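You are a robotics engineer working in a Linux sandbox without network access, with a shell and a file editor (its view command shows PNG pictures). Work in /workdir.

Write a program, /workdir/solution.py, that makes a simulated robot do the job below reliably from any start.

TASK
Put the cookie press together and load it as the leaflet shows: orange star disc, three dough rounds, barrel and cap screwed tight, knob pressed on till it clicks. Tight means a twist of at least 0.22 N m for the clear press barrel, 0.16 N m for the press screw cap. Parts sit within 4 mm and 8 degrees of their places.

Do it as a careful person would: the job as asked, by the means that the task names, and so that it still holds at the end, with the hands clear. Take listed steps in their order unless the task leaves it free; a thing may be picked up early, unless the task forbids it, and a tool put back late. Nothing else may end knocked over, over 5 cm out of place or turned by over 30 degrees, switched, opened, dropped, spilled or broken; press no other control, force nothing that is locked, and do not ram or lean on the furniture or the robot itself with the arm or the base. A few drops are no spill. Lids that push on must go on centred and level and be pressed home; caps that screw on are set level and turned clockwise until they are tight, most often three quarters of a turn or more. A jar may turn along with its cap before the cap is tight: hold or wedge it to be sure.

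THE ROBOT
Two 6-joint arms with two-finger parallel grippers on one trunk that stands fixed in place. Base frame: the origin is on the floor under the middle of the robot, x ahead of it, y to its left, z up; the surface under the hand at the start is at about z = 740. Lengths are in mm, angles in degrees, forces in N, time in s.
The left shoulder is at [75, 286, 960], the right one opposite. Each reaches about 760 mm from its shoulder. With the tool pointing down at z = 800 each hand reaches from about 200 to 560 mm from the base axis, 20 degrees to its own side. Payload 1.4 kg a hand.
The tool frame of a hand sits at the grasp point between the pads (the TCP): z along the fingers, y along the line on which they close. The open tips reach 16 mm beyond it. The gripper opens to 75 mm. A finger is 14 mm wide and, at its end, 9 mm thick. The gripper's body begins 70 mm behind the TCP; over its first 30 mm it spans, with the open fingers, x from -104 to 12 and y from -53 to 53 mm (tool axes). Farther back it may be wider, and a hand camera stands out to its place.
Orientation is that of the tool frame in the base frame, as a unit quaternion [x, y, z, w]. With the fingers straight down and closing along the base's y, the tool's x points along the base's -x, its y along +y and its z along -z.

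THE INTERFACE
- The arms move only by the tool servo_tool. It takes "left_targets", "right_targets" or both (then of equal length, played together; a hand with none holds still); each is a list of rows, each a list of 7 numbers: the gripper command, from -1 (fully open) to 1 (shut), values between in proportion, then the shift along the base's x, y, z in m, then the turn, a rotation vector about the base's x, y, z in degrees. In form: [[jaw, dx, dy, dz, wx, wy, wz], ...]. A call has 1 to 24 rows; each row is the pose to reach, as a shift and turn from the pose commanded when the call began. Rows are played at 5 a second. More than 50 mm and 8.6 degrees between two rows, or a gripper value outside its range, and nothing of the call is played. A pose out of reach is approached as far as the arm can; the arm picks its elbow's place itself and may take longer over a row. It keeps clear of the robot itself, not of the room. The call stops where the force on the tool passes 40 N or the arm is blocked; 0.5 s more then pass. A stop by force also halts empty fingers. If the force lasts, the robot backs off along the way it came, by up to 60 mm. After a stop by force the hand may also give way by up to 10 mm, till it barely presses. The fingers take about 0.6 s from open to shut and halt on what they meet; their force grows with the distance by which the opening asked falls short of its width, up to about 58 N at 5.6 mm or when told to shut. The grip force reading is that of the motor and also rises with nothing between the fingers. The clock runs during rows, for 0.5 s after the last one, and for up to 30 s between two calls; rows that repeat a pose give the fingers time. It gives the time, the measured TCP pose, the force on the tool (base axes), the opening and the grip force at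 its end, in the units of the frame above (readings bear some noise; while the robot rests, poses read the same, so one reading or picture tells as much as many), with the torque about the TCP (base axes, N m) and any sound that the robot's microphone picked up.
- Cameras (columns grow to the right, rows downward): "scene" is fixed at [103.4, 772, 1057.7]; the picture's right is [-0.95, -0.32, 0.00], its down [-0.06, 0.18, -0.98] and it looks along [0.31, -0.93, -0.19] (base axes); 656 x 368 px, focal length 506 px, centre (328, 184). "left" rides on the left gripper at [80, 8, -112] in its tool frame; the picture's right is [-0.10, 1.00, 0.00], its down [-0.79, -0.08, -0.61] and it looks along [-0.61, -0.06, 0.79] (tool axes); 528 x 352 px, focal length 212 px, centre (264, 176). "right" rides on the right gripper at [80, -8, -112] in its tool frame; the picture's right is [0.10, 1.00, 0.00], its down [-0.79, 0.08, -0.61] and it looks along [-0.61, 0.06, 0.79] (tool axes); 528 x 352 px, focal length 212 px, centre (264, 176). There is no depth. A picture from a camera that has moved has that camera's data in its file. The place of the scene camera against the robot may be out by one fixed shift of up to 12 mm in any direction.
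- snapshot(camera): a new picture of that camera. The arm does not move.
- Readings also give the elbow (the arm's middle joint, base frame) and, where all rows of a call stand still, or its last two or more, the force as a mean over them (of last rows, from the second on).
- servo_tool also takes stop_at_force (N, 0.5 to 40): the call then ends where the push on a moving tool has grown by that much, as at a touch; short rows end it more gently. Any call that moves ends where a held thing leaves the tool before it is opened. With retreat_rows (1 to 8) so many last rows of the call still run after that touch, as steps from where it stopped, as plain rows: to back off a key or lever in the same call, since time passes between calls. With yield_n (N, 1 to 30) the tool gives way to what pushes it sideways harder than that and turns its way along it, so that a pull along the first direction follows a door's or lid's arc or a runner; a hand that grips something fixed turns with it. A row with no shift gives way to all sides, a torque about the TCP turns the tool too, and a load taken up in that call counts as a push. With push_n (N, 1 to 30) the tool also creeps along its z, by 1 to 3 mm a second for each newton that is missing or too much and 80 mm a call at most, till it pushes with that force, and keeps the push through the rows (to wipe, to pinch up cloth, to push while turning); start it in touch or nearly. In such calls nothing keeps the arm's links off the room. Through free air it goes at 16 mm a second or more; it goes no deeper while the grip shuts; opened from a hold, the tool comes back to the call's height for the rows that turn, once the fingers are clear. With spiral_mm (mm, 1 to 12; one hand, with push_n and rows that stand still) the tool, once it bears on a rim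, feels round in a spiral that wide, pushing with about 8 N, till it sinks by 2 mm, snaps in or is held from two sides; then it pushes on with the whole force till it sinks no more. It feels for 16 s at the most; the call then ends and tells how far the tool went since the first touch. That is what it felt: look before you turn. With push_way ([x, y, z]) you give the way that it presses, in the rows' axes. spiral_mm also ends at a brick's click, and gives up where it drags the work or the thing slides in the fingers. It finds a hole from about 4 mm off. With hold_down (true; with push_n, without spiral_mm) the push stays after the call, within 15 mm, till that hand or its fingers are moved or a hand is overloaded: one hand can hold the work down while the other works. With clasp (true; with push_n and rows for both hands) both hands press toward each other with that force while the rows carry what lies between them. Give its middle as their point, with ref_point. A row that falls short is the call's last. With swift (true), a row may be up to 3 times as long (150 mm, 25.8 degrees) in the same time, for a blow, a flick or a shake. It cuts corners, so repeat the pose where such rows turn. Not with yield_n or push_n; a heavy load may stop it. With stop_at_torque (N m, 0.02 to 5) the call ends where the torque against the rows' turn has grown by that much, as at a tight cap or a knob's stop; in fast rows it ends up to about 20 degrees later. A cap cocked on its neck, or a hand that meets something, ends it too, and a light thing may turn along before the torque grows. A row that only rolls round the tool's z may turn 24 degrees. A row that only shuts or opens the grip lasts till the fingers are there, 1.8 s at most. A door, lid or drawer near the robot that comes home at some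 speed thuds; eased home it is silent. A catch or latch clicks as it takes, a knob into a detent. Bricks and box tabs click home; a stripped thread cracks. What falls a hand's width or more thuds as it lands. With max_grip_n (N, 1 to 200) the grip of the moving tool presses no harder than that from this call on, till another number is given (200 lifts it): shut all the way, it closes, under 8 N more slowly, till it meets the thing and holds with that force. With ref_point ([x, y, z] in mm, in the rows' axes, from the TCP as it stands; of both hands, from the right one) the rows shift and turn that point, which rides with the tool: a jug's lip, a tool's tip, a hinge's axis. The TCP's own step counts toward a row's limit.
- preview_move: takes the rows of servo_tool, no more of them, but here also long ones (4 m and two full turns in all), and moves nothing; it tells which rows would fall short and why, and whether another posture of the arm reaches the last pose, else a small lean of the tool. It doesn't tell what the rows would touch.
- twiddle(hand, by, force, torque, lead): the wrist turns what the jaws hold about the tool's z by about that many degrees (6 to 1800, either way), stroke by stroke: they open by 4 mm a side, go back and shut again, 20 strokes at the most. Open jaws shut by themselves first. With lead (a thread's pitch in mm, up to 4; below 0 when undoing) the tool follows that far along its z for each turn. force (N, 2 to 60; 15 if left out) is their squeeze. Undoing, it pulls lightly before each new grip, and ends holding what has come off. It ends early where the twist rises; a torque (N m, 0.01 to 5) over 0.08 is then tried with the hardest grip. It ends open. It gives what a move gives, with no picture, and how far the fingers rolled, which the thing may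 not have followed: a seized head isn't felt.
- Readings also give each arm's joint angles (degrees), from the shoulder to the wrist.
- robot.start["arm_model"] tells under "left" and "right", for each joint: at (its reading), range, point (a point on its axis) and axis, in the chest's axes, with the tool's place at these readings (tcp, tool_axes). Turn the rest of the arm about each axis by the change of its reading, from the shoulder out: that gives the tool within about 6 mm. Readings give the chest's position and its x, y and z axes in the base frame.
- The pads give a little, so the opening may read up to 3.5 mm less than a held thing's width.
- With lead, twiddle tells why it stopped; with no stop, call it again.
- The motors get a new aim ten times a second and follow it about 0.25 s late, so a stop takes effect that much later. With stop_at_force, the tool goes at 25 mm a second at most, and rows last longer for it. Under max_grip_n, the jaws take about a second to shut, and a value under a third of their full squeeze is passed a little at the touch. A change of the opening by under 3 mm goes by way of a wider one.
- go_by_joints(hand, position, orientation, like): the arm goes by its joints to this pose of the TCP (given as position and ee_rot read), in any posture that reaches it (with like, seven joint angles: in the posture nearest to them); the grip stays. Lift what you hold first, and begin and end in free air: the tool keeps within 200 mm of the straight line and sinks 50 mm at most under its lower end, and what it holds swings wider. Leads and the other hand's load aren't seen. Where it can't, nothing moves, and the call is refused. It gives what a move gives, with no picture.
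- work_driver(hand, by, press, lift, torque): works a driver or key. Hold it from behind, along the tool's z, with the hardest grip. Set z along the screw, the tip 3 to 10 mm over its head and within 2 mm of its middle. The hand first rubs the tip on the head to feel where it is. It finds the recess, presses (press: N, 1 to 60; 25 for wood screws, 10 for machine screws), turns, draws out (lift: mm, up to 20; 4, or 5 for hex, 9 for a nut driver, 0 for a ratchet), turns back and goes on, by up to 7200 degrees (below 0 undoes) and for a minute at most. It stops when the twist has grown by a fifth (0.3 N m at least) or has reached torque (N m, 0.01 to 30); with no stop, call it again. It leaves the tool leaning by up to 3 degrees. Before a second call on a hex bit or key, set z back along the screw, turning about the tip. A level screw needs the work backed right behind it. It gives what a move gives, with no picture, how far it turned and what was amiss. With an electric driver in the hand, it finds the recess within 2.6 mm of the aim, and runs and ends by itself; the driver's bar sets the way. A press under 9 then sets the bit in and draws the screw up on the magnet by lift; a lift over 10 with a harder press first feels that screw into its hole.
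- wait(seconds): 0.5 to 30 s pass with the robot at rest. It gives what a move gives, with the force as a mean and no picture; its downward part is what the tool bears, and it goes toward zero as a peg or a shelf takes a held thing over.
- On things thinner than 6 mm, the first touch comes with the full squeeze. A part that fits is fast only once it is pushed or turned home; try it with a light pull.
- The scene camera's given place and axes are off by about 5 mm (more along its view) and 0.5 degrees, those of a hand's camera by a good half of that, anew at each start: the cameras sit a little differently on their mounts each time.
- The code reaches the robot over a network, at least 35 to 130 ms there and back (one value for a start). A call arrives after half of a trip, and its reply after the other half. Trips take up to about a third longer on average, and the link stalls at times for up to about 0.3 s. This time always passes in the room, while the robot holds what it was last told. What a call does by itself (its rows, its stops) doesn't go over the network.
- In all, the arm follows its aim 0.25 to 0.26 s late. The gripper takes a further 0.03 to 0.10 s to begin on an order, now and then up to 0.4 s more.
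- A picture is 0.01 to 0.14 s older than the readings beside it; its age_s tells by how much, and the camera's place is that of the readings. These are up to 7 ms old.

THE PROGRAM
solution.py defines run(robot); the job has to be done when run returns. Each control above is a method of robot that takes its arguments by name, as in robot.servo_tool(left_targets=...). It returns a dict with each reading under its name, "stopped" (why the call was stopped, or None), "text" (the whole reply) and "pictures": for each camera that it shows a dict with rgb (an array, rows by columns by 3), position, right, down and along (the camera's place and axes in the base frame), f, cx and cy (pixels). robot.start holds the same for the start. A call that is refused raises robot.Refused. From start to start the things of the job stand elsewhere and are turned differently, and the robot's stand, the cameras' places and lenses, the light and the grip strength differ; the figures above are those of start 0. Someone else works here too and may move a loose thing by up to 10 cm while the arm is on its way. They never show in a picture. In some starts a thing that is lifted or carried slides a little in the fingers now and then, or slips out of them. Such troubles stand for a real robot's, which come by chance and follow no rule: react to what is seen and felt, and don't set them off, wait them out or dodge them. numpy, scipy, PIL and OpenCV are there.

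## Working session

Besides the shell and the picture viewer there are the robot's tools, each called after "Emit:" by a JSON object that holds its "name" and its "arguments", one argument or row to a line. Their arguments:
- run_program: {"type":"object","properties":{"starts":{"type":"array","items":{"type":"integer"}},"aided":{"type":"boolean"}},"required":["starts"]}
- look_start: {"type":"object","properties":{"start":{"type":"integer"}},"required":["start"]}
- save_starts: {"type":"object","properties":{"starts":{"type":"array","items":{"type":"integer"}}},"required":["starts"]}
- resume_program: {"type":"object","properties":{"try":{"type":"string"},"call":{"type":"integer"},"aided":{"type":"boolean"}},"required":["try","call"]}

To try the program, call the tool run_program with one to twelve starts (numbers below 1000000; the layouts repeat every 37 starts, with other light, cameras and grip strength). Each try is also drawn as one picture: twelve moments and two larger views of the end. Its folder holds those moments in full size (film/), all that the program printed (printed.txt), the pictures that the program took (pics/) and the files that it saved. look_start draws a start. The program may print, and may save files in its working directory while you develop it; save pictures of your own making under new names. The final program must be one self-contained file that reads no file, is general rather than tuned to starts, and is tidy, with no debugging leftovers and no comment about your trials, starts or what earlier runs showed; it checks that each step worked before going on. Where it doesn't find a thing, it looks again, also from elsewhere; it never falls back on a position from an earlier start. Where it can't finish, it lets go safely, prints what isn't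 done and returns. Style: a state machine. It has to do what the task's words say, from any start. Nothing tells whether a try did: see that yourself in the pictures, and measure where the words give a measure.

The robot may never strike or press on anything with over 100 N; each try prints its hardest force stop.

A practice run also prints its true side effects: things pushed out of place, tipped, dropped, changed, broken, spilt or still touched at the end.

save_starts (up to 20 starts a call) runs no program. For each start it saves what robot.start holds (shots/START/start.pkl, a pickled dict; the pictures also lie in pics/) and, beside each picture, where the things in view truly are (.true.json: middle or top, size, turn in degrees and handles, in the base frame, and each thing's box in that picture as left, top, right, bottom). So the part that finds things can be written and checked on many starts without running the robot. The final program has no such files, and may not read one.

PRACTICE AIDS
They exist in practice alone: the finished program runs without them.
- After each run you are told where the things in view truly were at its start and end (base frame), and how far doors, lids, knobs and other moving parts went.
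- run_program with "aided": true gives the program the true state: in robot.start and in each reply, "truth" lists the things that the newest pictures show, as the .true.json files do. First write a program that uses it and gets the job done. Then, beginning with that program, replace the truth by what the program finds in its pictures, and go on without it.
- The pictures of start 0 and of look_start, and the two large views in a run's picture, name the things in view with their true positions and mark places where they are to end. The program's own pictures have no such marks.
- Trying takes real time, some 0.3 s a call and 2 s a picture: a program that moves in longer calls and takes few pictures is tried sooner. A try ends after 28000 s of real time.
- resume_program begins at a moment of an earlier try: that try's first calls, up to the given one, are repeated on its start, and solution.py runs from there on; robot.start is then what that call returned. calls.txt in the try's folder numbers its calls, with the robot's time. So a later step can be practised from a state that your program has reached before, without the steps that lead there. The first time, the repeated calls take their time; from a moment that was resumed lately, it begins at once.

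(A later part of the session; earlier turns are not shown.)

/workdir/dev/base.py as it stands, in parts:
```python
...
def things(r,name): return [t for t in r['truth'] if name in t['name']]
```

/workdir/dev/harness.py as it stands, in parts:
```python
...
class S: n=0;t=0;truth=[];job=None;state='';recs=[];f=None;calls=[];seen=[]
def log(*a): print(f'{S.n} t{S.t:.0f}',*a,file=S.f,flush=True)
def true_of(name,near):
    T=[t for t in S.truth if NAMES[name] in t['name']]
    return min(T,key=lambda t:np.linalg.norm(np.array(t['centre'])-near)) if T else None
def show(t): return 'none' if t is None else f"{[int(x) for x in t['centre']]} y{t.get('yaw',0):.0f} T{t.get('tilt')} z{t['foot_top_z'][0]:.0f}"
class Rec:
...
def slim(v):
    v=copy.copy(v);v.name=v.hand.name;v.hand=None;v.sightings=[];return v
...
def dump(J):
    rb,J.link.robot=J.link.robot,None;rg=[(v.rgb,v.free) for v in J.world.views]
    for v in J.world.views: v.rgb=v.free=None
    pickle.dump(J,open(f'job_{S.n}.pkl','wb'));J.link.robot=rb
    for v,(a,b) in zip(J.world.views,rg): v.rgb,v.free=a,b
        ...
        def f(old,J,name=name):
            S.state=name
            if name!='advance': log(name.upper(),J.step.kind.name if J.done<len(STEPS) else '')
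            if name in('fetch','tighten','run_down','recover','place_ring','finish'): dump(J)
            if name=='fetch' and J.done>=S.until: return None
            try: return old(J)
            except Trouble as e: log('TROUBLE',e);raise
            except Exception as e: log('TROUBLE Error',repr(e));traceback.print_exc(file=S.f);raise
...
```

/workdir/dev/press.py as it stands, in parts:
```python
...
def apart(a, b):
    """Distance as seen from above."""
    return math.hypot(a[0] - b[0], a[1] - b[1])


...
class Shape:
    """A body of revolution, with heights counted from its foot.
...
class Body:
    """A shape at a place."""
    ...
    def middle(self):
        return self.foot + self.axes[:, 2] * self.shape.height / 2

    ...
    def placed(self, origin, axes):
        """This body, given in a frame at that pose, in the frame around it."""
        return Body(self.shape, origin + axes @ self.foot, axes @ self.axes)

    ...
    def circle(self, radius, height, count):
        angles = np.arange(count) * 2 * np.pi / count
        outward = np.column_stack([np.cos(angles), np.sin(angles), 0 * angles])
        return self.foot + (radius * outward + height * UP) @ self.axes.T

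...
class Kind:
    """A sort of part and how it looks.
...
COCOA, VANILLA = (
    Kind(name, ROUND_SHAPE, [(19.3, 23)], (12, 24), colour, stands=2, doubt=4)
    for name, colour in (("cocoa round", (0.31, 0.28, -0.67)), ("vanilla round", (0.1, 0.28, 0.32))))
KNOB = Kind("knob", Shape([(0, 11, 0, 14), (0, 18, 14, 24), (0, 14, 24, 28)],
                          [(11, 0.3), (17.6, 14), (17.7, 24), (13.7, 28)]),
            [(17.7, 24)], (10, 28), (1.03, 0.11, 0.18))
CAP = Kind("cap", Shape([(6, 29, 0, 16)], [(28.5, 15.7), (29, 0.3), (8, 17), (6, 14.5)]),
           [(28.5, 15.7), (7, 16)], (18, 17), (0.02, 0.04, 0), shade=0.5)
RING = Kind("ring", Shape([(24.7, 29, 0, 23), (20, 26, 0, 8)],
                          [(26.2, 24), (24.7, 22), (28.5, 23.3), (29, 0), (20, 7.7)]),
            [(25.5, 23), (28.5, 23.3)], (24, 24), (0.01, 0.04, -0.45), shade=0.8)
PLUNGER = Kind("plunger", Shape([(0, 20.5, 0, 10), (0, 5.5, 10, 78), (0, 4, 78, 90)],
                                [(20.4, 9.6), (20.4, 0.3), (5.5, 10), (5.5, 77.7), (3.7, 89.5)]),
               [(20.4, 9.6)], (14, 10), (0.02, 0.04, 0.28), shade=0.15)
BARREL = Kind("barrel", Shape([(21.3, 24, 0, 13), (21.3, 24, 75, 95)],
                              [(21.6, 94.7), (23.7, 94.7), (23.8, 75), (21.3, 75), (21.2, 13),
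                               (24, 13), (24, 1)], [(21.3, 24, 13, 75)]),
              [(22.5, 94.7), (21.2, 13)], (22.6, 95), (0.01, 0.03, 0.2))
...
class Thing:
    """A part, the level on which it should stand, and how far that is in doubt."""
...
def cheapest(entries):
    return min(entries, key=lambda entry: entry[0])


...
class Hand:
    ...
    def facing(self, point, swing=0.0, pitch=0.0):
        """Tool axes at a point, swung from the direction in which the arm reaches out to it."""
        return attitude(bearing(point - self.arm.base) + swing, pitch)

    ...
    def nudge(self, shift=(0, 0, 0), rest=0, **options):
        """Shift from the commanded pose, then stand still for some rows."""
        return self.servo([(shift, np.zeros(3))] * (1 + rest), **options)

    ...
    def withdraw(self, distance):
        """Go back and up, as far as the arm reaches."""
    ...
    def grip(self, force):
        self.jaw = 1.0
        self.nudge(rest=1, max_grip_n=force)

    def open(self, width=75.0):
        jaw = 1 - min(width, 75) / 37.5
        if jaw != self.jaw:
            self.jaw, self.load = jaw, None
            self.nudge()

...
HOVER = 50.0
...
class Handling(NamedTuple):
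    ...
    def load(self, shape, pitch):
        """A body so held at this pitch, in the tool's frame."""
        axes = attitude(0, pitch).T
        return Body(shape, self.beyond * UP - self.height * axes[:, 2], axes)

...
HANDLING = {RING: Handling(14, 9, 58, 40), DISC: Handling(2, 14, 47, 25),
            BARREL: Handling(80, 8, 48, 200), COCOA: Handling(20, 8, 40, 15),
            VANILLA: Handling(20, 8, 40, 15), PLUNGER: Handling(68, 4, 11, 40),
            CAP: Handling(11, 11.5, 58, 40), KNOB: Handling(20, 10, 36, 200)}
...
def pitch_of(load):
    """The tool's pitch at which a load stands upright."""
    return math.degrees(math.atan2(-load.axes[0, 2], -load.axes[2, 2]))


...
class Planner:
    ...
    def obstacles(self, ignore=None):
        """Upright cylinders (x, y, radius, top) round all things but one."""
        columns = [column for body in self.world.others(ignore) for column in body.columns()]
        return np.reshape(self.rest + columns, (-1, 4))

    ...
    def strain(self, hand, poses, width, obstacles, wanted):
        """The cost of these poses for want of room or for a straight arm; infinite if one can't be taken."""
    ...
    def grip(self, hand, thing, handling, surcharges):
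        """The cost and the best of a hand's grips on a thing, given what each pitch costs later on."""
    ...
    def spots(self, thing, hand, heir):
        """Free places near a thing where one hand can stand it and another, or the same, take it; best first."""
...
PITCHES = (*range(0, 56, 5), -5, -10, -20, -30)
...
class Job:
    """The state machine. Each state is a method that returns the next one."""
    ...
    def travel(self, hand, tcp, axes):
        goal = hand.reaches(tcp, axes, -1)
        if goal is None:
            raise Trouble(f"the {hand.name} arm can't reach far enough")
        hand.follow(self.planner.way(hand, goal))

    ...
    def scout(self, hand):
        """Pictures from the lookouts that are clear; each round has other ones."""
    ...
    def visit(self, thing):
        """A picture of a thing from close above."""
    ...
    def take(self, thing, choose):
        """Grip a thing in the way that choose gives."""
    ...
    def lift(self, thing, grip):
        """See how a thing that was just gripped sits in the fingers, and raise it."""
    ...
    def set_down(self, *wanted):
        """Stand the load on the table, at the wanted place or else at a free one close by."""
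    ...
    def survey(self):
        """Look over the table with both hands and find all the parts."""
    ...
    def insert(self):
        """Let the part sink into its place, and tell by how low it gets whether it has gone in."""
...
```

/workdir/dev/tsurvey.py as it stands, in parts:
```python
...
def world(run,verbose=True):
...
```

View /workdir/tmp/m.png

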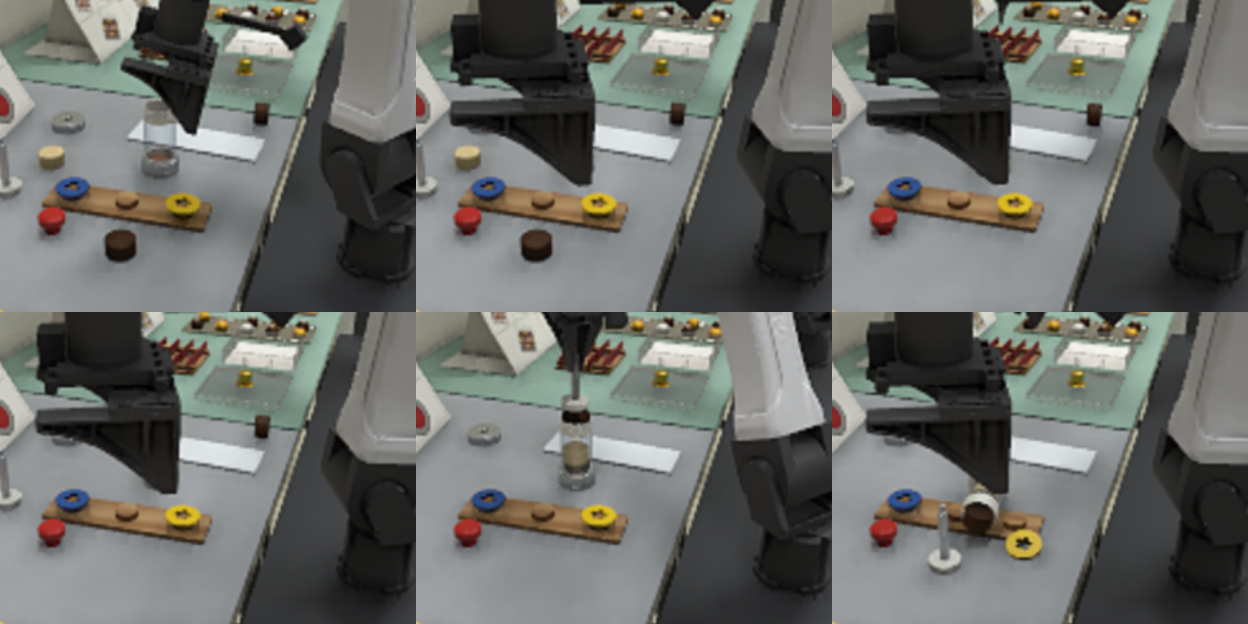

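View /workdir/runs/053_start101/film.png

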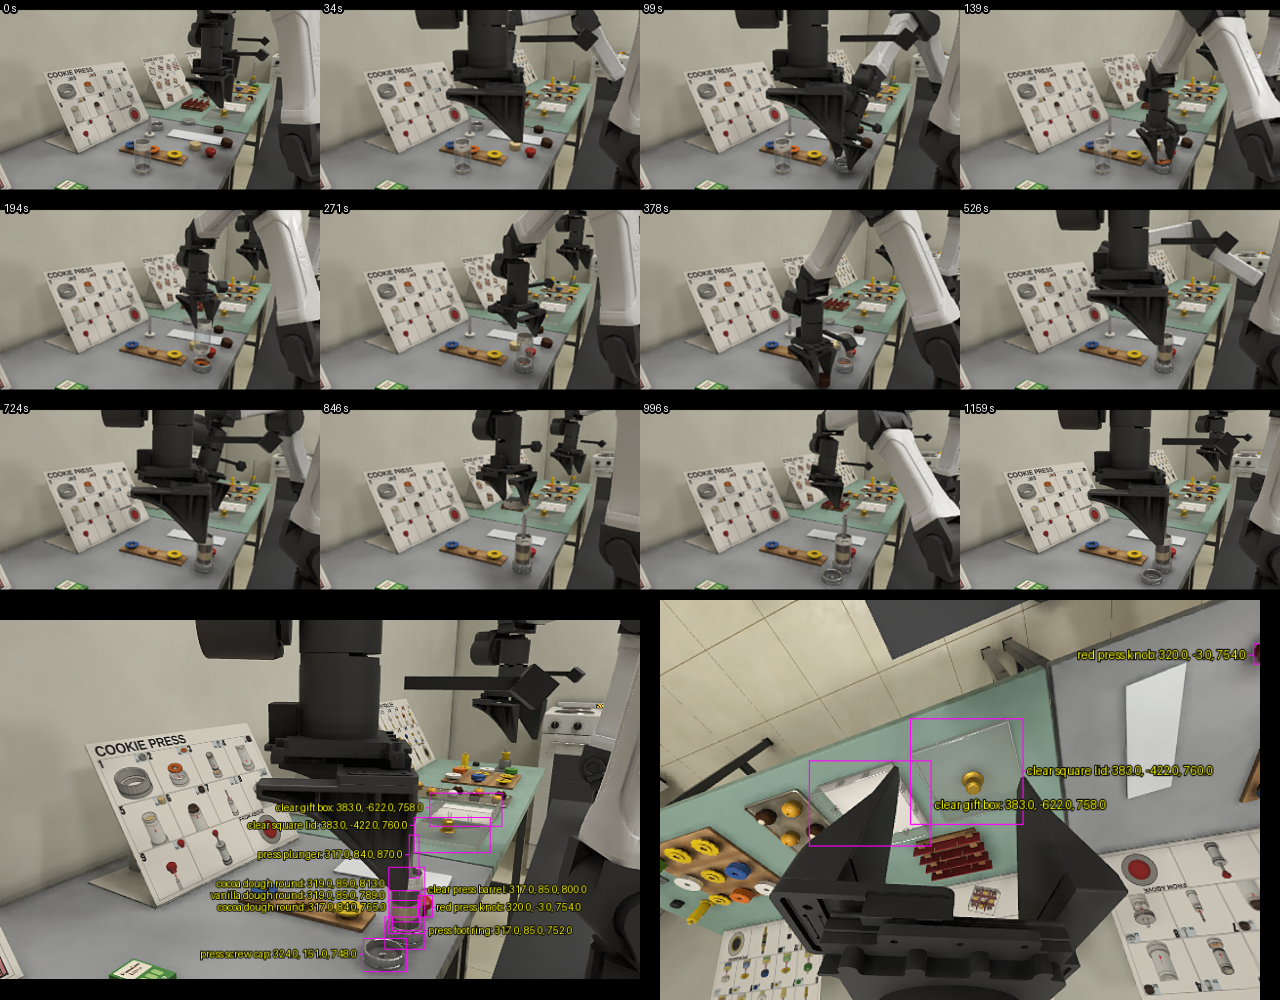

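```bash
cd /workdir; python3 - <<'E'
import pickle,sys
sys.path.insert(0,'dev')
import press
R,C=pickle.load(open('runs/051_start55/recs.pkl','rb'))
for r in R:
    if r['tag']=='look' and r['n'] in (272,):
        for t in r['truth'][:4]: print(t)
E
cat dev/show.py; cat dev/ed.py; ls runs/053_start101/pics | grep png | awk -F_ '$1>400 && $1<520' | tr '\n' ' '
```

```text
{'name': 'press foot ring', 'centre': [385.0, 213.0, 752.0], 'size': [58.0, 58.0, 24.0], 'yaw': 67.0, 'tilt': 0, 'foot_top_z': [740.0, 764.0]}
{'name': 'orange star disc', 'centre': [385.0, 213.0, 750.0], 'size': [48.0, 48.0, 5.0], 'yaw': -113.0, 'tilt': 0, 'foot_top_z': [748.0, 753.0]}
{'name': 'cocoa dough round', 'centre': [307.0, -148.0, 752.0], 'size': [40.0, 40.0, 24.0], 'yaw': 65.0, 'tilt': 180, 'foot_top_z': [740.0, 764.0]}
{'name': 'vanilla dough round', 'centre': [383.0, 214.0, 789.0], 'size': [40.0, 40.0, 24.0], 'yaw': 103.0, 'tilt': 0, 'foot_top_z': [777.0, 801.0]}
"""python3 dev/show.py run n1 n2 ... : crops of the recorded views with fitted contours"""
import sys,pickle; sys.path.insert(0,'/workdir/dev')
from press import *
def load(run):
    R,C=pickle.load(open(f'/workdir/runs/{run}/recs.pkl','rb'));V={}
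    for r in R:
        if r['tag']=='look': v=V[r['n']]=r['view'];v.rgb=cv2.imdecode(v.rgb,-1);v.free=cv2.imdecode(v.free,-1)
    for r in R: r['view']=V.get(r['n'])
    return R,C
def crop(v,bodies,centre=None,half=70,scale=3,label=''):
    c=v.project(bodies[0].middle if centre is None else centre)
    M=np.float32([[scale,0,-(c[0]-half-.5)*scale-.5],[0,scale,-(c[1]-half-.5)*scale-.5]])
    im=cv2.warpAffine(v.rgb[...,::-1],M,(int(2*half*scale),)*2,flags=cv2.INTER_CUBIC)
    for b,col in zip(bodies,[(0,255,0),(255,0,255),(0,255,255)]):
        for p in (v.project(b.contour(v.eye)[0])-c+half)*scale: 
            x,y=int(p[0]),int(p[1])
            if 0<=x<im.shape[1]-1 and 0<=y<im.shape[0]-1: im[y:y+2,x:x+1]=col
    cv2.putText(im,label,(3,14),0,.5,(0,0,255),1);return im
def sheet(ims,cols=4):
    cols=min(cols,len(ims));ims=ims+[ims[0]*0]*(-len(ims)%cols);cv2.imwrite('/workdir/tmp/m.png',np.vstack([np.hstack(ims[i:i+cols]) for i in range(0,len(ims),cols)]))
if __name__=='__main__':
    ims=[];full=False
    for a in sys.argv[1:]:
        if a=='full': full=True;continue
        if 'start' in a: R=load(a)[0];run=a;continue
        rs=[r for r in R if r['n']==int(a)];v=rs[0]['view']
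        bs=[r['body'] if r['tag']=='measure' else r['body'].placed(v.tcp,v.tool) for r in rs if 'body' in r][::-1]
        if full: ims.append(v.rgb[...,::-1].copy());cv2.putText(ims[-1],f"{run[-7:]} {a}",(3,14),0,.5,(0,0,255),1)
        else: ims.append(crop(v,bs,None if bs else v.tcp+v.tool[:,2]*30,label=f"{run[-7:]} {a} {rs[0]['state']}",half=65,scale=2.5))
    sheet(ims,2 if full else 4)
def sub(f,a,b,c=1):
    s=open(f).read();assert s.count(a)>=1,(f,a);assert c==0 or s.count(a)==c,(f,a,s.count(a));open(f,'w').write(s.replace(a,b))
A,B,C,D,E_,F,G=['/workdir/src/'+n+'.py' for n in('a_geometry','b_shapes','c_vision','d_world','e_hands','f_plan','g_job')]
401_right.png 403_right.png 406_right.png 408_right.png 411_left.png 413_left.png 415_left.png 417_left.png 419_left.png 421_left.png 424_left.png 428_right.png 430_right.png 432_right.png 434_right.png 439_right.png 443_right.png 456_right.png 459_right.png 469_right.png 472_right.png 491_left.png 493_left.png 506_left.png 519_left.png 
```

```bash
cd /workdir; cat > dev/drops.py <<'E'
"""dev: topple parts on purpose, to have pictures of them"""
from harness import *
import harness
def topple(J,t,rng,total):
    P=J.planner;H=HANDLING[t.kind]
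    def choose():
        for ps in ((-30,),(-20,),(-10,),PITCHES):
            g=cheapest([P.grip(h,t,H,dict.fromkeys(ps,0)) for h in J.hands])[1]
            if g: return g
    J.lift(t,J.take(t,choose));h=J.hand;p1=pitch_of(h.load);t.body=h.carried
    obst=P.obstacles();best=(math.inf,None)
    for place in itertools.islice(P.spots(t,h,h),4):
        for sw in rng.permutation(np.arange(-90,91,15)):
            axes=h.facing(place,sw,min(105,p1+total));b=h.load.placed(np.zeros(3),axes)
            low=min(b.circle(r,z,16)[:,2].min() for _,r,lo,hi in b.shape.solids for z in(lo,hi))
            for up in range(15,160,10):
                tcp=place-[b.middle[0],b.middle[1],low-up]
                c=P.strain(h,[(tcp,axes)],75,obst,24)
                if c<20: best=cheapest([best,(up+rng.uniform(0,15),(tcp,axes))]);break
        if best[1]: break
    if not best[1]: J.set_down();return False
    J.travel(h,*best[1]);h.lost=h.carried;h.open();h.nudge(rest=8)
    log('DROPPED',t.kind.name,'tilt %.0f'%h.lost.tilt,h.lost.middle)
    return True
def collect(robot):
    S.f=open('log.txt','w');S.until=99;rb=Rec(robot);J=S.job=Job(rb)
    rng=np.random.default_rng(int(abs(robot.start['left_position'][0])*100))
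    try:
        J.survey();J.main=J.hands[0]
        for kind,total in ((CAP,130),(RING,130),(KNOB,rng.choice([70,130])),(BARREL,70),(PLUNGER,90),(COCOA,88),(VANILLA,88)):
            try:
                t=next(t for t in J.world.things if t.kind is kind);S.state='drop'
                if not topple(J,t,rng,total): continue
                h=J.hand;J.carrying=None;h.withdraw(HOVER);lost=h.lost
                R=math.hypot(kind.shape.radius,kind.shape.height/2)
                blob=Kind('blob',Shape([(0,R,0,2*kind.shape.radius)],[(R,0)]),[]);u=Thing(blob,Body(blob.shape,[*lost.middle[:2],740]));J.world.things.append(u)
                for k in range(2):
                    S.state=f'fallen {kind.name} {k}';J.visit(u);tr=true_of(kind.name,u.body.middle)
                    log('  FELL',kind.name,show(tr),'by %.0f'%apart(tr['centre'],lost.middle) if tr else '')
                    S.seen[-1][0].update(things=[(x.kind,x.body) for x in J.world.things],lost=lost)
                    if tr is None or apart(tr['centre'],u.body.foot)<15: break
                    u.body=Body(blob.shape,[*tr['centre'][:2],740])
            except Trouble as e:
                log('TROUBLE',e)
                if J.hand.load is None: J.hand.open(J.hand.width+26);J.hand.withdraw(HOVER);J.carrying=None
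                else: J.set_down()
        S.state='scout'
        for h in J.hands:
            for v in J.scout(h): S.seen[-1][0].update(things=[(x.kind,x.body) for x in J.world.things])
        dump(J);log('END')
    except Exception: traceback.print_exc(file=S.f);S.f.flush();print(traceback.format_exc()[-600:])
    finally:
        for r,v,_ in S.seen:
            w=slim(v);w.rgb=cv2.imencode('.png',w.rgb)[1];w.free=cv2.imencode('.png',w.free)[1];S.recs.append(dict(r,view=w))
        pickle.dump((S.recs,S.calls),open('recs.pkl','wb'))
E
cat > solution.py <<'E'
import sys; sys.path.insert(0,'/workdir/dev')
from drops import collect
def run(robot): collect(robot)
E
python3 -c "import solution"
```

```text
(no output)
```

Emit:
{"name": "run_program", "arguments": {
  "starts": [0,1,5,6,30,32],
  "aided": true
}}

```text
start 0: the program ran to its end; ended at 348 s after 197 calls; force stops 0; side effects: none; picture: runs/054_start0/film.png
truly, at the start (base frame, mm): press foot ring middle [264.0, -4.0, 752.0], turned -59.0 degrees; orange star disc middle [335.0, 92.0, 760.0], turned -90.0 degrees; cocoa dough round middle [421.0, -8.0, 752.0], turned 149.0 degrees; vanilla dough round middle [561.0, 133.0, 752.0], turned -63.0 degrees; cocoa dough round middle [279.0, -217.0, 752.0], turned 153.0 degrees; press plunger middle [548.0, -55.0, 785.0], turned 136.0 degrees; clear press barrel middle [401.0, -227.0, 787.0], turned -16.0 degrees; press screw cap middle [539.0, -134.0, 748.0], turned -99.0 degrees; red press knob middle [364.0, 168.0, 754.0], turned 154.0 degrees; yellow flower disc middle [255.0, 92.0, 760.0], turned -90.0 degrees; small white board middle [363.0, -136.0, 743.0], turned -90.0 degrees; wooden disc rest middle [335.0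, 92.0, 749.0], turned -90.0 degrees; blue clover disc middle [415.0, 91.0, 760.0], turned -90.0 degrees; clear square lid middle [333.0, -422.0, 760.0], turned -90.0 degrees; brown carton middle [288.0, 364.0, 754.0], turned -86.0 degrees; yellow carton middle [398.0, 364.0, 754.0], turned -95.0 degrees
truly, at the end (base frame, mm): press foot ring middle [460.0, 188.0, 752.0], turned 87.0 degrees; orange star disc middle [335.0, 91.0, 760.0], turned -90.0 degrees; cocoa dough round middle [522.0, 305.0, 752.0], turned -37.0 degrees; vanilla dough round middle [551.0, 261.0, 752.0], turned -115.0 degrees; cocoa dough round middle [279.0, -217.0, 752.0], turned 153.0 degrees; press plunger middle [511.0, 17.0, 785.0], turned 144.0 degrees; clear press barrel middle [335.0, -64.0, 767.0], turned 171.0 degrees; press screw cap middle [535.0, -180.0, 748.0], turned -89.0 degrees; red press knob middle [391.0, 327.0, 754.0], turned 143.0 degrees; small white board middle [363.0, -136.0, 743.0], turned -90.0 degrees; brown carton middle [288.0, 364.0, 754.0], turned -86.0 degrees; yellow flower disc middle [255.0, 92.0, 760.0], turned -90.0 degrees; wooden disc rest middle [335.0, 91.0, 749.0], turned -90.0 degrees; blue clover disc middle [420.0, 85.0, 760.0], turned -90.0 degrees; pink cookie mailer right inner wall middle [350.0, 473.0, 741.0], turned to -0.0 degrees (shut 90.0, open 0.0); yellow carton middle [398.0, 365.0, 754.0], turned -95.0 degrees
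truly, parts that move: pink cookie mailer right inner wall turns from 90 (shut) to 0 (open) degrees: -0 at the start, -0 to -0 on the way, -0 at the end; pink cookie mailer right wall top turns from 90 (shut) to 0 (open) degrees: -0 at the start, -0 to -0 on the way, -0 at the end; pink cookie mailer right outer wall turns from 90 (shut) to 0 (open) degrees: -0 at the start, -0 to -0 on the way, -0 at the end; pink cookie mailer right front ear turns from 90 (shut) to 0 (open) degrees: -0 at the start, -0 to -0 on the way, -0 at the end; pink cookie mailer right lid wing turns from 90 (shut) to 0 (open) degrees: 0 at the start, 0 to 0 on the way, 0 at the end; pink cookie mailer right back ear turns from 90 (shut) to 0 (open) degrees: 0 at the start, 0 to 0 on the way, 0 at the end

start 1: the program ran to its end; ended at 115 s after 58 calls; force stops 0; side effects: press cap is still touched; picture: runs/054_start1/film.png
truly, at the start (base frame, mm): press foot ring middle [346.0, -60.0, 752.0], turned 25.0 degrees; orange star disc middle [356.0, 92.0, 760.0], turned -91.0 degrees; cocoa dough round middle [277.0, -237.0, 755.0], turned 75.0 degrees; vanilla dough round middle [268.0, 4.0, 752.0], turned 9.0 degrees; cocoa dough round middle [452.0, -15.0, 752.0], turned -141.0 degrees; press plunger middle [419.0, 244.0, 785.0], turned 63.0 degrees; clear press barrel middle [507.0, -277.0, 787.0], turned 51.0 degrees; press screw cap middle [554.0, -149.0, 748.0], turned 169.0 degrees; red press knob middle [587.0, 148.0, 754.0], turned -43.0 degrees; yellow flower disc middle [276.0, 93.0, 760.0], turned -91.0 degrees; wooden disc rest middle [356.0, 92.0, 749.0], turned -91.0 degrees; small white board middle [363.0, -186.0, 743.0], turned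 -90.0 degrees; blue clover disc middle [436.0, 90.0, 760.0], turned -91.0 degrees; brown carton middle [288.0, 314.0, 754.0], turned -86.0 degrees; yellow carton middle [398.0, 314.0, 754.0], turned -95.0 degrees; clear square lid middle [333.0, -472.0, 760.0], turned -90.0 degrees
truly, at the end (base frame, mm): press foot ring middle [346.0, -60.0, 752.0], turned 25.0 degrees; orange star disc middle [356.0, 92.0, 760.0], turned -91.0 degrees; cocoa dough round middle [277.0, -237.0, 755.0], turned 75.0 degrees; vanilla dough round middle [268.0, 4.0, 752.0], turned 9.0 degrees; cocoa dough round middle [452.0, -15.0, 752.0], turned -141.0 degrees; press plunger middle [419.0, 244.0, 785.0], turned 63.0 degrees; clear press barrel middle [507.0, -277.0, 787.0], turned 51.0 degrees; press screw cap middle [309.0, 185.0, 767.0], turned -147.0 degrees; red press knob middle [587.0, 148.0, 754.0], turned -43.0 degrees; yellow flower disc middle [276.0, 93.0, 760.0], turned -91.0 degrees; wooden disc rest middle [356.0, 92.0, 749.0], turned -91.0 degrees; brown carton middle [288.0, 314.0, 754.0], turned -86.0 degrees; yellow carton middle [398.0, 314.0, 754.0], turned -95.0 degrees; blue clover disc middle [436.0, 90.0, 760.0], turned -91.0 degrees; green carton middle [508.0, 314.0, 754.0], turned -87.0 degrees; pink cookie mailer right inner wall middle [350.0, 423.0, 741.0], turned to -0.0 degrees (shut 90.0, open 0.0)
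truly, parts that move: pink cookie mailer right inner wall turns from 90 (shut) to 0 (open) degrees: -0 at the start, -0 to -0 on the way, -0 at the end; pink cookie mailer right wall top turns from 90 (shut) to 0 (open) degrees: -0 at the start, -0 to -0 on the way, -0 at the end; pink cookie mailer right outer wall turns from 90 (shut) to 0 (open) degrees: -0 at the start, -0 to -0 on the way, -0 at the end; pink cookie mailer right front ear turns from 90 (shut) to 0 (open) degrees: -0 at the start, -0 to -0 on the way, -0 at the end
poses[-1:]):
           ~~~~~~~~~^^^^^^^^^^^^^^^^^^^^
  File "/workdir/dev/press.py", line 848, in play
    if not self.servo(moves, **options):
           ~~~~~~~~~~^^^^^^^^^^^^^^^^^^
  File "/workdir/dev/press.py", line 825, in servo
    stopped = self.link.servo(**{f"{self.name}_targets": rows}, **options)["stopped"]
              ~~~~~~~~~~~~~~~^^^^^^^^^^^^^^^^^^^^^^^^^^^^^^^^^^^^^^^^^^^^^
  File "/workdir/dev/press.py", line 756, in servo
    raise Trouble(f"a move was refused ({refusal})") from refusal
press.Trouble: a move was refused (row 1 steps farther than a row can; nothing moved)

start 5: the program ran to its end; ended at 330 s after 183 calls; force stops 0; side effects: none; picture: runs/054_start5/film.png
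truly, at the start (base frame, mm): press foot ring middle [434.0, -35.0, 752.0], turned 62.0 degrees; orange star disc middle [393.0, 116.0, 760.0], turned -87.0 degrees; cocoa dough round middle [337.0, -139.0, 758.0], turned 107.0 degrees; vanilla dough round middle [385.0, -240.0, 752.0], turned -27.0 degrees; cocoa dough round middle [487.0, -149.0, 758.0], turned -106.0 degrees; press plunger middle [572.0, 40.0, 785.0], turned 178.0 degrees; clear press barrel middle [314.0, 22.0, 787.0], turned 17.0 degrees; press screw cap middle [611.0, -176.0, 748.0], turned -164.0 degrees; red press knob middle [499.0, 281.0, 754.0], turned -171.0 degrees; yellow flower disc middle [313.0, 112.0, 760.0], turned -87.0 degrees; wooden disc rest middle [393.0, 116.0, 749.0], turned -87.0 degrees; small white board middle [437.0, -139.0, 743.0], turned -87.0 degrees; blue clover disc middle [473.0, 120.0, 760.0], turned -87.0 degrees; brown carton middle [338.0, 364.0, 754.0], turned -86.0 degrees; yellow carton middle [448.0, 364.0, 754.0], turned -95.0 degrees; clear square lid middle [383.0, -422.0, 760.0], turned -90.0 degrees
truly, at the end (base frame, mm): press foot ring middle [445.0, 21.0, 752.0], turned -127.0 degrees; orange star disc middle [393.0, 116.0, 760.0], turned -87.0 degrees; cocoa dough round middle [337.0, -139.0, 758.0], turned 107.0 degrees; vanilla dough round middle [289.0, -193.0, 752.0], turned 129.0 degrees; cocoa dough round middle [516.0, -218.0, 760.0], turned -35.0 degrees; press plunger middle [548.0, 200.0, 785.0], turned -167.0 degrees; clear press barrel middle [316.0, 13.0, 764.0], turned -35.0 degrees; press screw cap middle [340.0, 218.0, 748.0], turned -111.0 degrees; red press knob middle [499.0, 281.0, 754.0], turned -171.0 degrees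; small white board middle [437.0, -139.0, 743.0], turned -87.0 degrees; brown carton middle [338.0, 364.0, 754.0], turned -86.0 degrees; yellow flower disc middle [313.0, 112.0, 760.0], turned -87.0 degrees; wooden disc rest middle [393.0, 116.0, 749.0], turned -87.0 degrees; pink cookie mailer right front ear middle [321.0, 547.0, 741.0], turned to -0.0 degrees (shut 90.0, open 0.0); pink cookie mailer right inner wall middle [400.0, 473.0, 741.0], turned to -0.0 degrees (shut 90.0, open 0.0); pink cookie mailer right wall top middle [400.0, 504.0, 741.0], turned to -0.0 degrees (shut 90.0, open 0.0)
truly, parts that move: pink cookie mailer right inner wall turns from 90 (shut) to 0 (open) degrees: -0 at the start, -0 to -0 on the way, -0 at the end; pink cookie mailer right front ear turns from 90 (shut) to 0 (open) degrees: -0 at the start, -0 to -0 on the way, -0 at the end; pink cookie mailer right wall top turns from 90 (shut) to 0 (open) degrees: -0 at the start, -0 to -0 on the way, -0 at the end; pink cookie mailer right outer wall turns from 90 (shut) to 0 (open) degrees: -0 at the start, -0 to -0 on the way, -0 at the end

start 6: the program ran to its end; ended at 379 s after 199 calls; force stops 0; side effects: none; picture: runs/054_start6/film.png
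truly, at the start (base frame, mm): press foot ring middle [416.0, -41.0, 752.0], turned 37.0 degrees; orange star disc middle [368.0, 114.0, 760.0], turned -90.0 degrees; cocoa dough round middle [293.0, -53.0, 752.0], turned 28.0 degrees; vanilla dough round middle [432.0, -221.0, 752.0], turned 165.0 degrees; cocoa dough round middle [339.0, 219.0, 752.0], turned 18.0 degrees; press plunger middle [499.0, 13.0, 785.0], turned -91.0 degrees; clear press barrel middle [534.0, -218.0, 787.0], turned -16.0 degrees; press screw cap middle [548.0, -107.0, 748.0], turned 85.0 degrees; red press knob middle [594.0, 198.0, 754.0], turned -65.0 degrees; yellow flower disc middle [288.0, 114.0, 760.0], turned -90.0 degrees; wooden disc rest middle [368.0, 114.0, 749.0], turned -90.0 degrees; clear square lid middle [333.0, -422.0, 760.0], turned -90.0 degrees; blue clover disc middle [448.0, 114.0, 760.0], turned -90.0 degrees; clear gift box middle [333.0, -622.0, 758.0], turned -90.0 degrees; brown carton middle [288.0, 364.0, 754.0], turned -86.0 degrees; red divider strip middle [466.0, -527.0, 760.0], turned -90.0 degrees
truly, at the end (base frame, mm): press foot ring middle [416.0, 17.0, 752.0], turned 28.0 degrees; orange star disc middle [368.0, 114.0, 760.0], turned -90.0 degrees; cocoa dough round middle [317.0, -198.0, 752.0], turned 85.0 degrees; vanilla dough round middle [252.0, 16.0, 752.0], turned -149.0 degrees; cocoa dough round middle [339.0, 219.0, 752.0], turned 18.0 degrees; press plunger middle [416.0, 247.0, 753.0], turned -130.0 degrees; clear press barrel middle [525.0, -191.0, 764.0], turned 28.0 degrees; press screw cap middle [339.0, 24.0, 748.0], turned 113.0 degrees; red press knob middle [520.0, 223.0, 754.0], turned -79.0 degrees; small white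 board middle [363.0, -136.0, 743.0], turned -90.0 degrees; brown carton middle [288.0, 364.0, 754.0], turned -86.0 degrees; yellow flower disc middle [288.0, 114.0, 760.0], turned -90.0 degrees; wooden disc rest middle [368.0, 114.0, 749.0], turned -90.0 degrees; pink cookie mailer right inner wall middle [350.0, 473.0, 741.0], turned to -0.0 degrees (shut 90.0, open 0.0); yellow carton middle [398.0, 364.0, 754.0], turned -95.0 degrees; pink cookie mailer right front ear middle [271.0, 547.0, 741.0], turned to -0.0 degrees (shut 90.0, open 0.0)
truly, parts that move: pink cookie mailer right inner wall turns from 90 (shut) to 0 (open) degrees: -0 at the start, -0 to -0 on the way, -0 at the end; pink cookie mailer right wall top turns from 90 (shut) to 0 (open) degrees: -0 at the start, -0 to -0 on the way, -0 at the end; pink cookie mailer right outer wall turns from 90 (shut) to 0 (open) degrees: -0 at the start, -0 to -0 on the way, -0 at the end; pink cookie mailer right front ear turns from 90 (shut) to 0 (open) degrees: -0 at the start, -0 to -0 on the way, -0 at the end; pink cookie mailer right back ear turns from 90 (shut) to 0 (open) degrees: 0 at the start, 0 to 0 on the way, 0 at the end; pink cookie mailer right lid wing turns from 90 (shut) to 0 (open) degrees: 0 at the start, 0 to 0 on the way, 0 at the end

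start 30: the program ran to its end; ended at 328 s after 177 calls; force stops 0; side effects: none; picture: runs/054_start30/film.png
truly, at the start (base frame, mm): press foot ring middle [295.0, 42.0, 752.0], turned -68.0 degrees; orange star disc middle [350.0, 138.0, 760.0], turned -88.0 degrees; cocoa dough round middle [495.0, 39.0, 752.0], turned -31.0 degrees; vanilla dough round middle [397.0, 10.0, 752.0], turned -77.0 degrees; cocoa dough round middle [281.0, -49.0, 758.0], turned -90.0 degrees; press plunger middle [353.0, -175.0, 785.0], turned -94.0 degrees; clear press barrel middle [462.0, 219.0, 787.0], turned -111.0 degrees; press screw cap middle [560.0, -140.0, 748.0], turned -63.0 degrees; red press knob middle [562.0, 60.0, 754.0], turned -99.0 degrees; small white board middle [363.0, -86.0, 743.0], turned -90.0 degrees; yellow flower disc middle [270.0, 135.0, 760.0], turned -88.0 degrees; wooden disc rest middle [350.0, 138.0, 749.0], turned -88.0 degrees; blue clover disc middle [430.0, 141.0, 760.0], turned -88.0 degrees; brown carton middle [288.0, 414.0, 754.0], turned -86.0 degrees; yellow carton middle [398.0, 414.0, 754.0], turned -95.0 degrees; clear square lid middle [333.0, -372.0, 760.0], turned -90.0 degrees
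truly, at the end (base frame, mm): press foot ring middle [295.0, 42.0, 752.0], turned -68.0 degrees; orange star disc middle [350.0, 138.0, 760.0], turned -88.0 degrees; cocoa dough round middle [496.0, 121.0, 752.0], turned -51.0 degrees; vanilla dough round middle [311.0, -151.0, 752.0], turned 175.0 degrees; cocoa dough round middle [281.0, -49.0, 758.0], turned -90.0 degrees; press plunger middle [498.0, -165.0, 753.0], turned -76.0 degrees; clear press barrel middle [526.0, 243.0, 764.0], turned -20.0 degrees; press screw cap middle [537.0, -52.0, 748.0], turned -54.0 degrees; red press knob middle [604.0, 182.0, 754.0], turned -57.0 degrees; small white board middle [363.0, -86.0, 743.0], turned -90.0 degrees; brown carton middle [288.0, 414.0, 754.0], turned -86.0 degrees; yellow flower disc middle [270.0, 135.0, 760.0], turned -88.0 degrees; yellow carton middle [398.0, 414.0, 754.0], turned -95.0 degrees; clear square lid middle [333.0, -372.0, 760.0], turned -90.0 degrees; wooden disc rest middle [350.0, 138.0, 749.0], turned -88.0 degrees; pink cookie mailer right inner wall middle [350.0, 523.0, 741.0], turned to -0.0 degrees (shut 90.0, open 0.0)
truly, parts that move: pink cookie mailer right inner wall turns from 90 (shut) to 0 (open) degrees: -0 at the start, -0 to -0 on the way, -0 at the end; pink cookie mailer right wall top turns from 90 (shut) to 0 (open) degrees: -0 at the start, -0 to -0 on the way, -0 at the end; pink cookie mailer right outer wall turns from 90 (shut) to 0 (open) degrees: -0 at the start, -0 to -0 on the way, -0 at the end

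start 32: the program ran to its end; ended at 365 s after 200 calls; force stops 0; side effects: none; picture: runs/054_start32/film.png
truly, at the start (base frame, mm): press foot ring middle [330.0, -63.0, 752.0], turned -91.0 degrees; orange star disc middle [361.0, 92.0, 760.0], turned -88.0 degrees; cocoa dough round middle [257.0, -27.0, 752.0], turned 66.0 degrees; vanilla dough round middle [322.0, -149.0, 758.0], turned -13.0 degrees; cocoa dough round middle [516.0, -68.0, 752.0], turned 121.0 degrees; press plunger middle [517.0, -226.0, 785.0], turned -168.0 degrees; clear press barrel middle [348.0, -272.0, 787.0], turned -137.0 degrees; press screw cap middle [421.0, -44.0, 748.0], turned 95.0 degrees; red press knob middle [586.0, 23.0, 754.0], turned 6.0 degrees; yellow flower disc middle [281.0, 89.0, 760.0], turned -88.0 degrees; small white board middle [363.0, -186.0, 743.0], turned -90.0 degrees; wooden disc rest middle [361.0, 92.0, 749.0], turned -88.0 degrees; blue clover disc middle [441.0, 95.0, 760.0], turned -88.0 degrees; clear square lid middle [333.0, -472.0, 760.0], turned -90.0 degrees; brown carton middle [288.0, 314.0, 754.0], turned -86.0 degrees; yellow carton middle [398.0, 314.0, 754.0], turned -95.0 degrees
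truly, at the end (base frame, mm): press foot ring middle [326.0, 190.0, 752.0], turned -121.0 degrees; orange star disc middle [361.0, 92.0, 760.0], turned -88.0 degrees; cocoa dough round middle [257.0, -27.0, 752.0], turned 66.0 degrees; vanilla dough round middle [274.0, -125.0, 752.0], turned -162.0 degrees; cocoa dough round middle [504.0, -161.0, 752.0], turned -15.0 degrees; press plunger middle [488.0, -259.0, 753.0], turned -86.0 degrees; clear press barrel middle [413.0, -64.0, 764.0], turned -91.0 degrees; press screw cap middle [493.0, 7.0, 748.0], turned 95.0 degrees; red press knob middle [516.0, 175.0, 754.0], turned 19.0 degrees; small white board middle [362.0, -188.0, 743.0], turned -89.0 degrees; yellow flower disc middle [281.0, 89.0, 760.0], turned -88.0 degrees; brown carton middle [288.0, 314.0, 754.0], turned -86.0 degrees; wooden disc rest middle [361.0, 92.0, 749.0], turned -88.0 degrees; pink cookie mailer right front ear middle [271.0, 497.0, 741.0], turned to -0.0 degrees (shut 90.0, open 0.0); pink cookie mailer right inner wall middle [350.0, 423.0, 741.0], turned to -0.0 degrees (shut 90.0, open 0.0); pink cookie mailer right wall top middle [350.0, 454.0, 741.0], turned to -0.0 degrees (shut 90.0, open 0.0)
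truly, parts that move: pink cookie mailer right inner wall turns from 90 (shut) to 0 (open) degrees: -0 at the start, -0 to -0 on the way, -0 at the end; pink cookie mailer right wall top turns from 90 (shut) to 0 (open) degrees: -0 at the start, -0 to -0 on the way, -0 at the end; pink cookie mailer right outer wall turns from 90 (shut) to 0 (open) degrees: -0 at the start, -0 to -0 on the way, -0 at the end; pink cookie mailer right front ear turns from 90 (shut) to 0 (open) degrees: -0 at the start, -0 to -0 on the way, -0 at the end; pink cookie mailer front wall turns from 90 (shut) to 0 (open) degrees: 0 at the start, 0 to 0 on the way, 0 at the end
```

```bash
cd /workdir; for d in runs/054*; do echo $d; grep "DROPPED\|FELL\|TROUBLE" $d/log.txt | sed -e 's/  */ /g' | cut -d' ' -f1,3- | awk '/DROPPED/{printf "\n%s",$0;next}{printf " | %s",$0}' | sed 's/DROPPED //;s/FELL [a-z]*\( round\)\?//g;s/\[ *[0-9]*\.[^]]*\]//' | cut -c1-170; echo; done; grep -A0 "^ *File" runs/054_start1/log.txt | head -12
```

```text
runs/054_start0

85 knob tilt 69  | 88  [391, 327, 754] y143 T180 z740 by 80 | 90  [391, 327, 754] y143 T180 z740 by 80
104 barrel tilt 70  | 107  [335, -64, 767] y171 T86 z731 by 12
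144 cocoa round tilt 88  | 147  [522, 305, 752] y-37 T180 z740 by 43 | 149  [522, 305, 752] y-37 T180 z740 by 43
162 vanilla round tilt 88  | 165  [551, 261, 752] y-115 T180 z740 by 44 | 167  [551, 261, 752] y-115 T180 z740 by 44

runs/054_start1
 | 48 TROUBLE a move was refused (row 1 steps farther than a row can; nothing moved)

runs/054_start30
 | 56 TROUBLE the fingers met something on their way to the ring
69 knob tilt 70  | 73  [604, 182, 754] y-57 T180 z740 by 73 | 75  [604, 182, 754] y-57 T180 z740 by 73
88 barrel tilt 70  | 91  [526, 243, 764] y-20 T90 z731 by 10
105 plunger tilt 90  | 108  [498, -165, 753] y-76 T102 z718 by 23 | 110  [498, -165, 753] y-76 T102 z718 by 23
124 cocoa round tilt 88  | 127  [496, 121, 752] y-51 T180 z740 by 34 | 129  [496, 121, 752] y-51 T180 z740 by 34
142 vanilla round tilt 88  | 145  [311, -151, 752] y175 T180 z740 by 46 | 147  [311, -151, 752] y175 T180 z740 by 46

runs/054_start32

105 barrel tilt 70  | 108  [413, -64, 764] y-91 T90 z733 by 26 | 110  [413, -64, 764] y-91 T90 z733 by 26
127 plunger tilt 90  | 130  [488, -259, 753] y-86 T102 z722 by 43 | 132  [488, -259, 753] y-86 T102 z722 by 43
147 cocoa round tilt 88  | 150  [504, -161, 752] y-15 T180 z740 by 42 | 152  [504, -161, 752] y-15 T180 z740 by 42
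166 vanilla round tilt 88  | 169  [274, -125, 752] y-162 T180 z740 by 21 | 171  [274, -125, 752] y-162 T180 z740 by 21

runs/054_start5
 | 74 TROUBLE the fingers met something on their way to the knob
92 barrel tilt 69  | 95  [316, 13, 764] y-35 T90 z736 by 16 | 97  [316, 13, 764] y-35 T90 z736 by 16
131 cocoa round tilt 88  | 134  [516, -218, 760] y-35 T90 z732 by 3
147 vanilla round tilt 88  | 150  [289, -193, 752] y129 T180 z740 by 42 | 152  [289, -193, 752] y129 T180 z740 by 42

runs/054_start6

108 barrel tilt 69  | 111  [525, -191, 764] y28 T90 z740 by 16 | 113  [525, -191, 764] y28 T90 z740 by 16
127 plunger tilt 90  | 130  [416, 247, 753] y-130 T102 z719 by 42 | 132  [416, 247, 753] y-130 T102 z719 by 42
145 cocoa round tilt 88  | 148  [317, -198, 752] y85 T180 z740 by 40 | 150  [317, -198, 752] y85 T180 z740 by 40

  File "/workdir/dev/press.py", line 754, in servo
--
  File "/workdir/dev/harness.py", line 16, in g
--
--
--
  File "/workdir/dev/drops.py", line 33, in collect
--
  File "/workdir/dev/drops.py", line 21, in topple
--
```

```bash
cd /workdir; wc -l src/*; cat dev/build.sh; cat dev/stub.py; ls runs | tail -30
```

```text
  144 src/a_geometry.py
  150 src/b_shapes.py
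  258 src/c_vision.py
  177 src/d_world.py
  225 src/e_hands.py
  291 src/f_plan.py
  600 src/g_job.py
 1845 total
cd /workdir; cat src/[a-z]_*.py > dev/press.py
import sys; sys.path.insert(0,'/workdir/dev')
from harness import go
def run(robot): go(robot)
051_start41
051_start44
051_start47
051_start51
051_start52
051_start55
051_start59
051_start66
051_start68
051_start69
051_start72
052_start29
053_start100
053_start101
053_start102
053_start103
053_start104
053_start105
053_start106
053_start107
053_start108
053_start109
053_start110
053_start111
054_start0
054_start1
054_start30
054_start32
054_start5
054_start6
```

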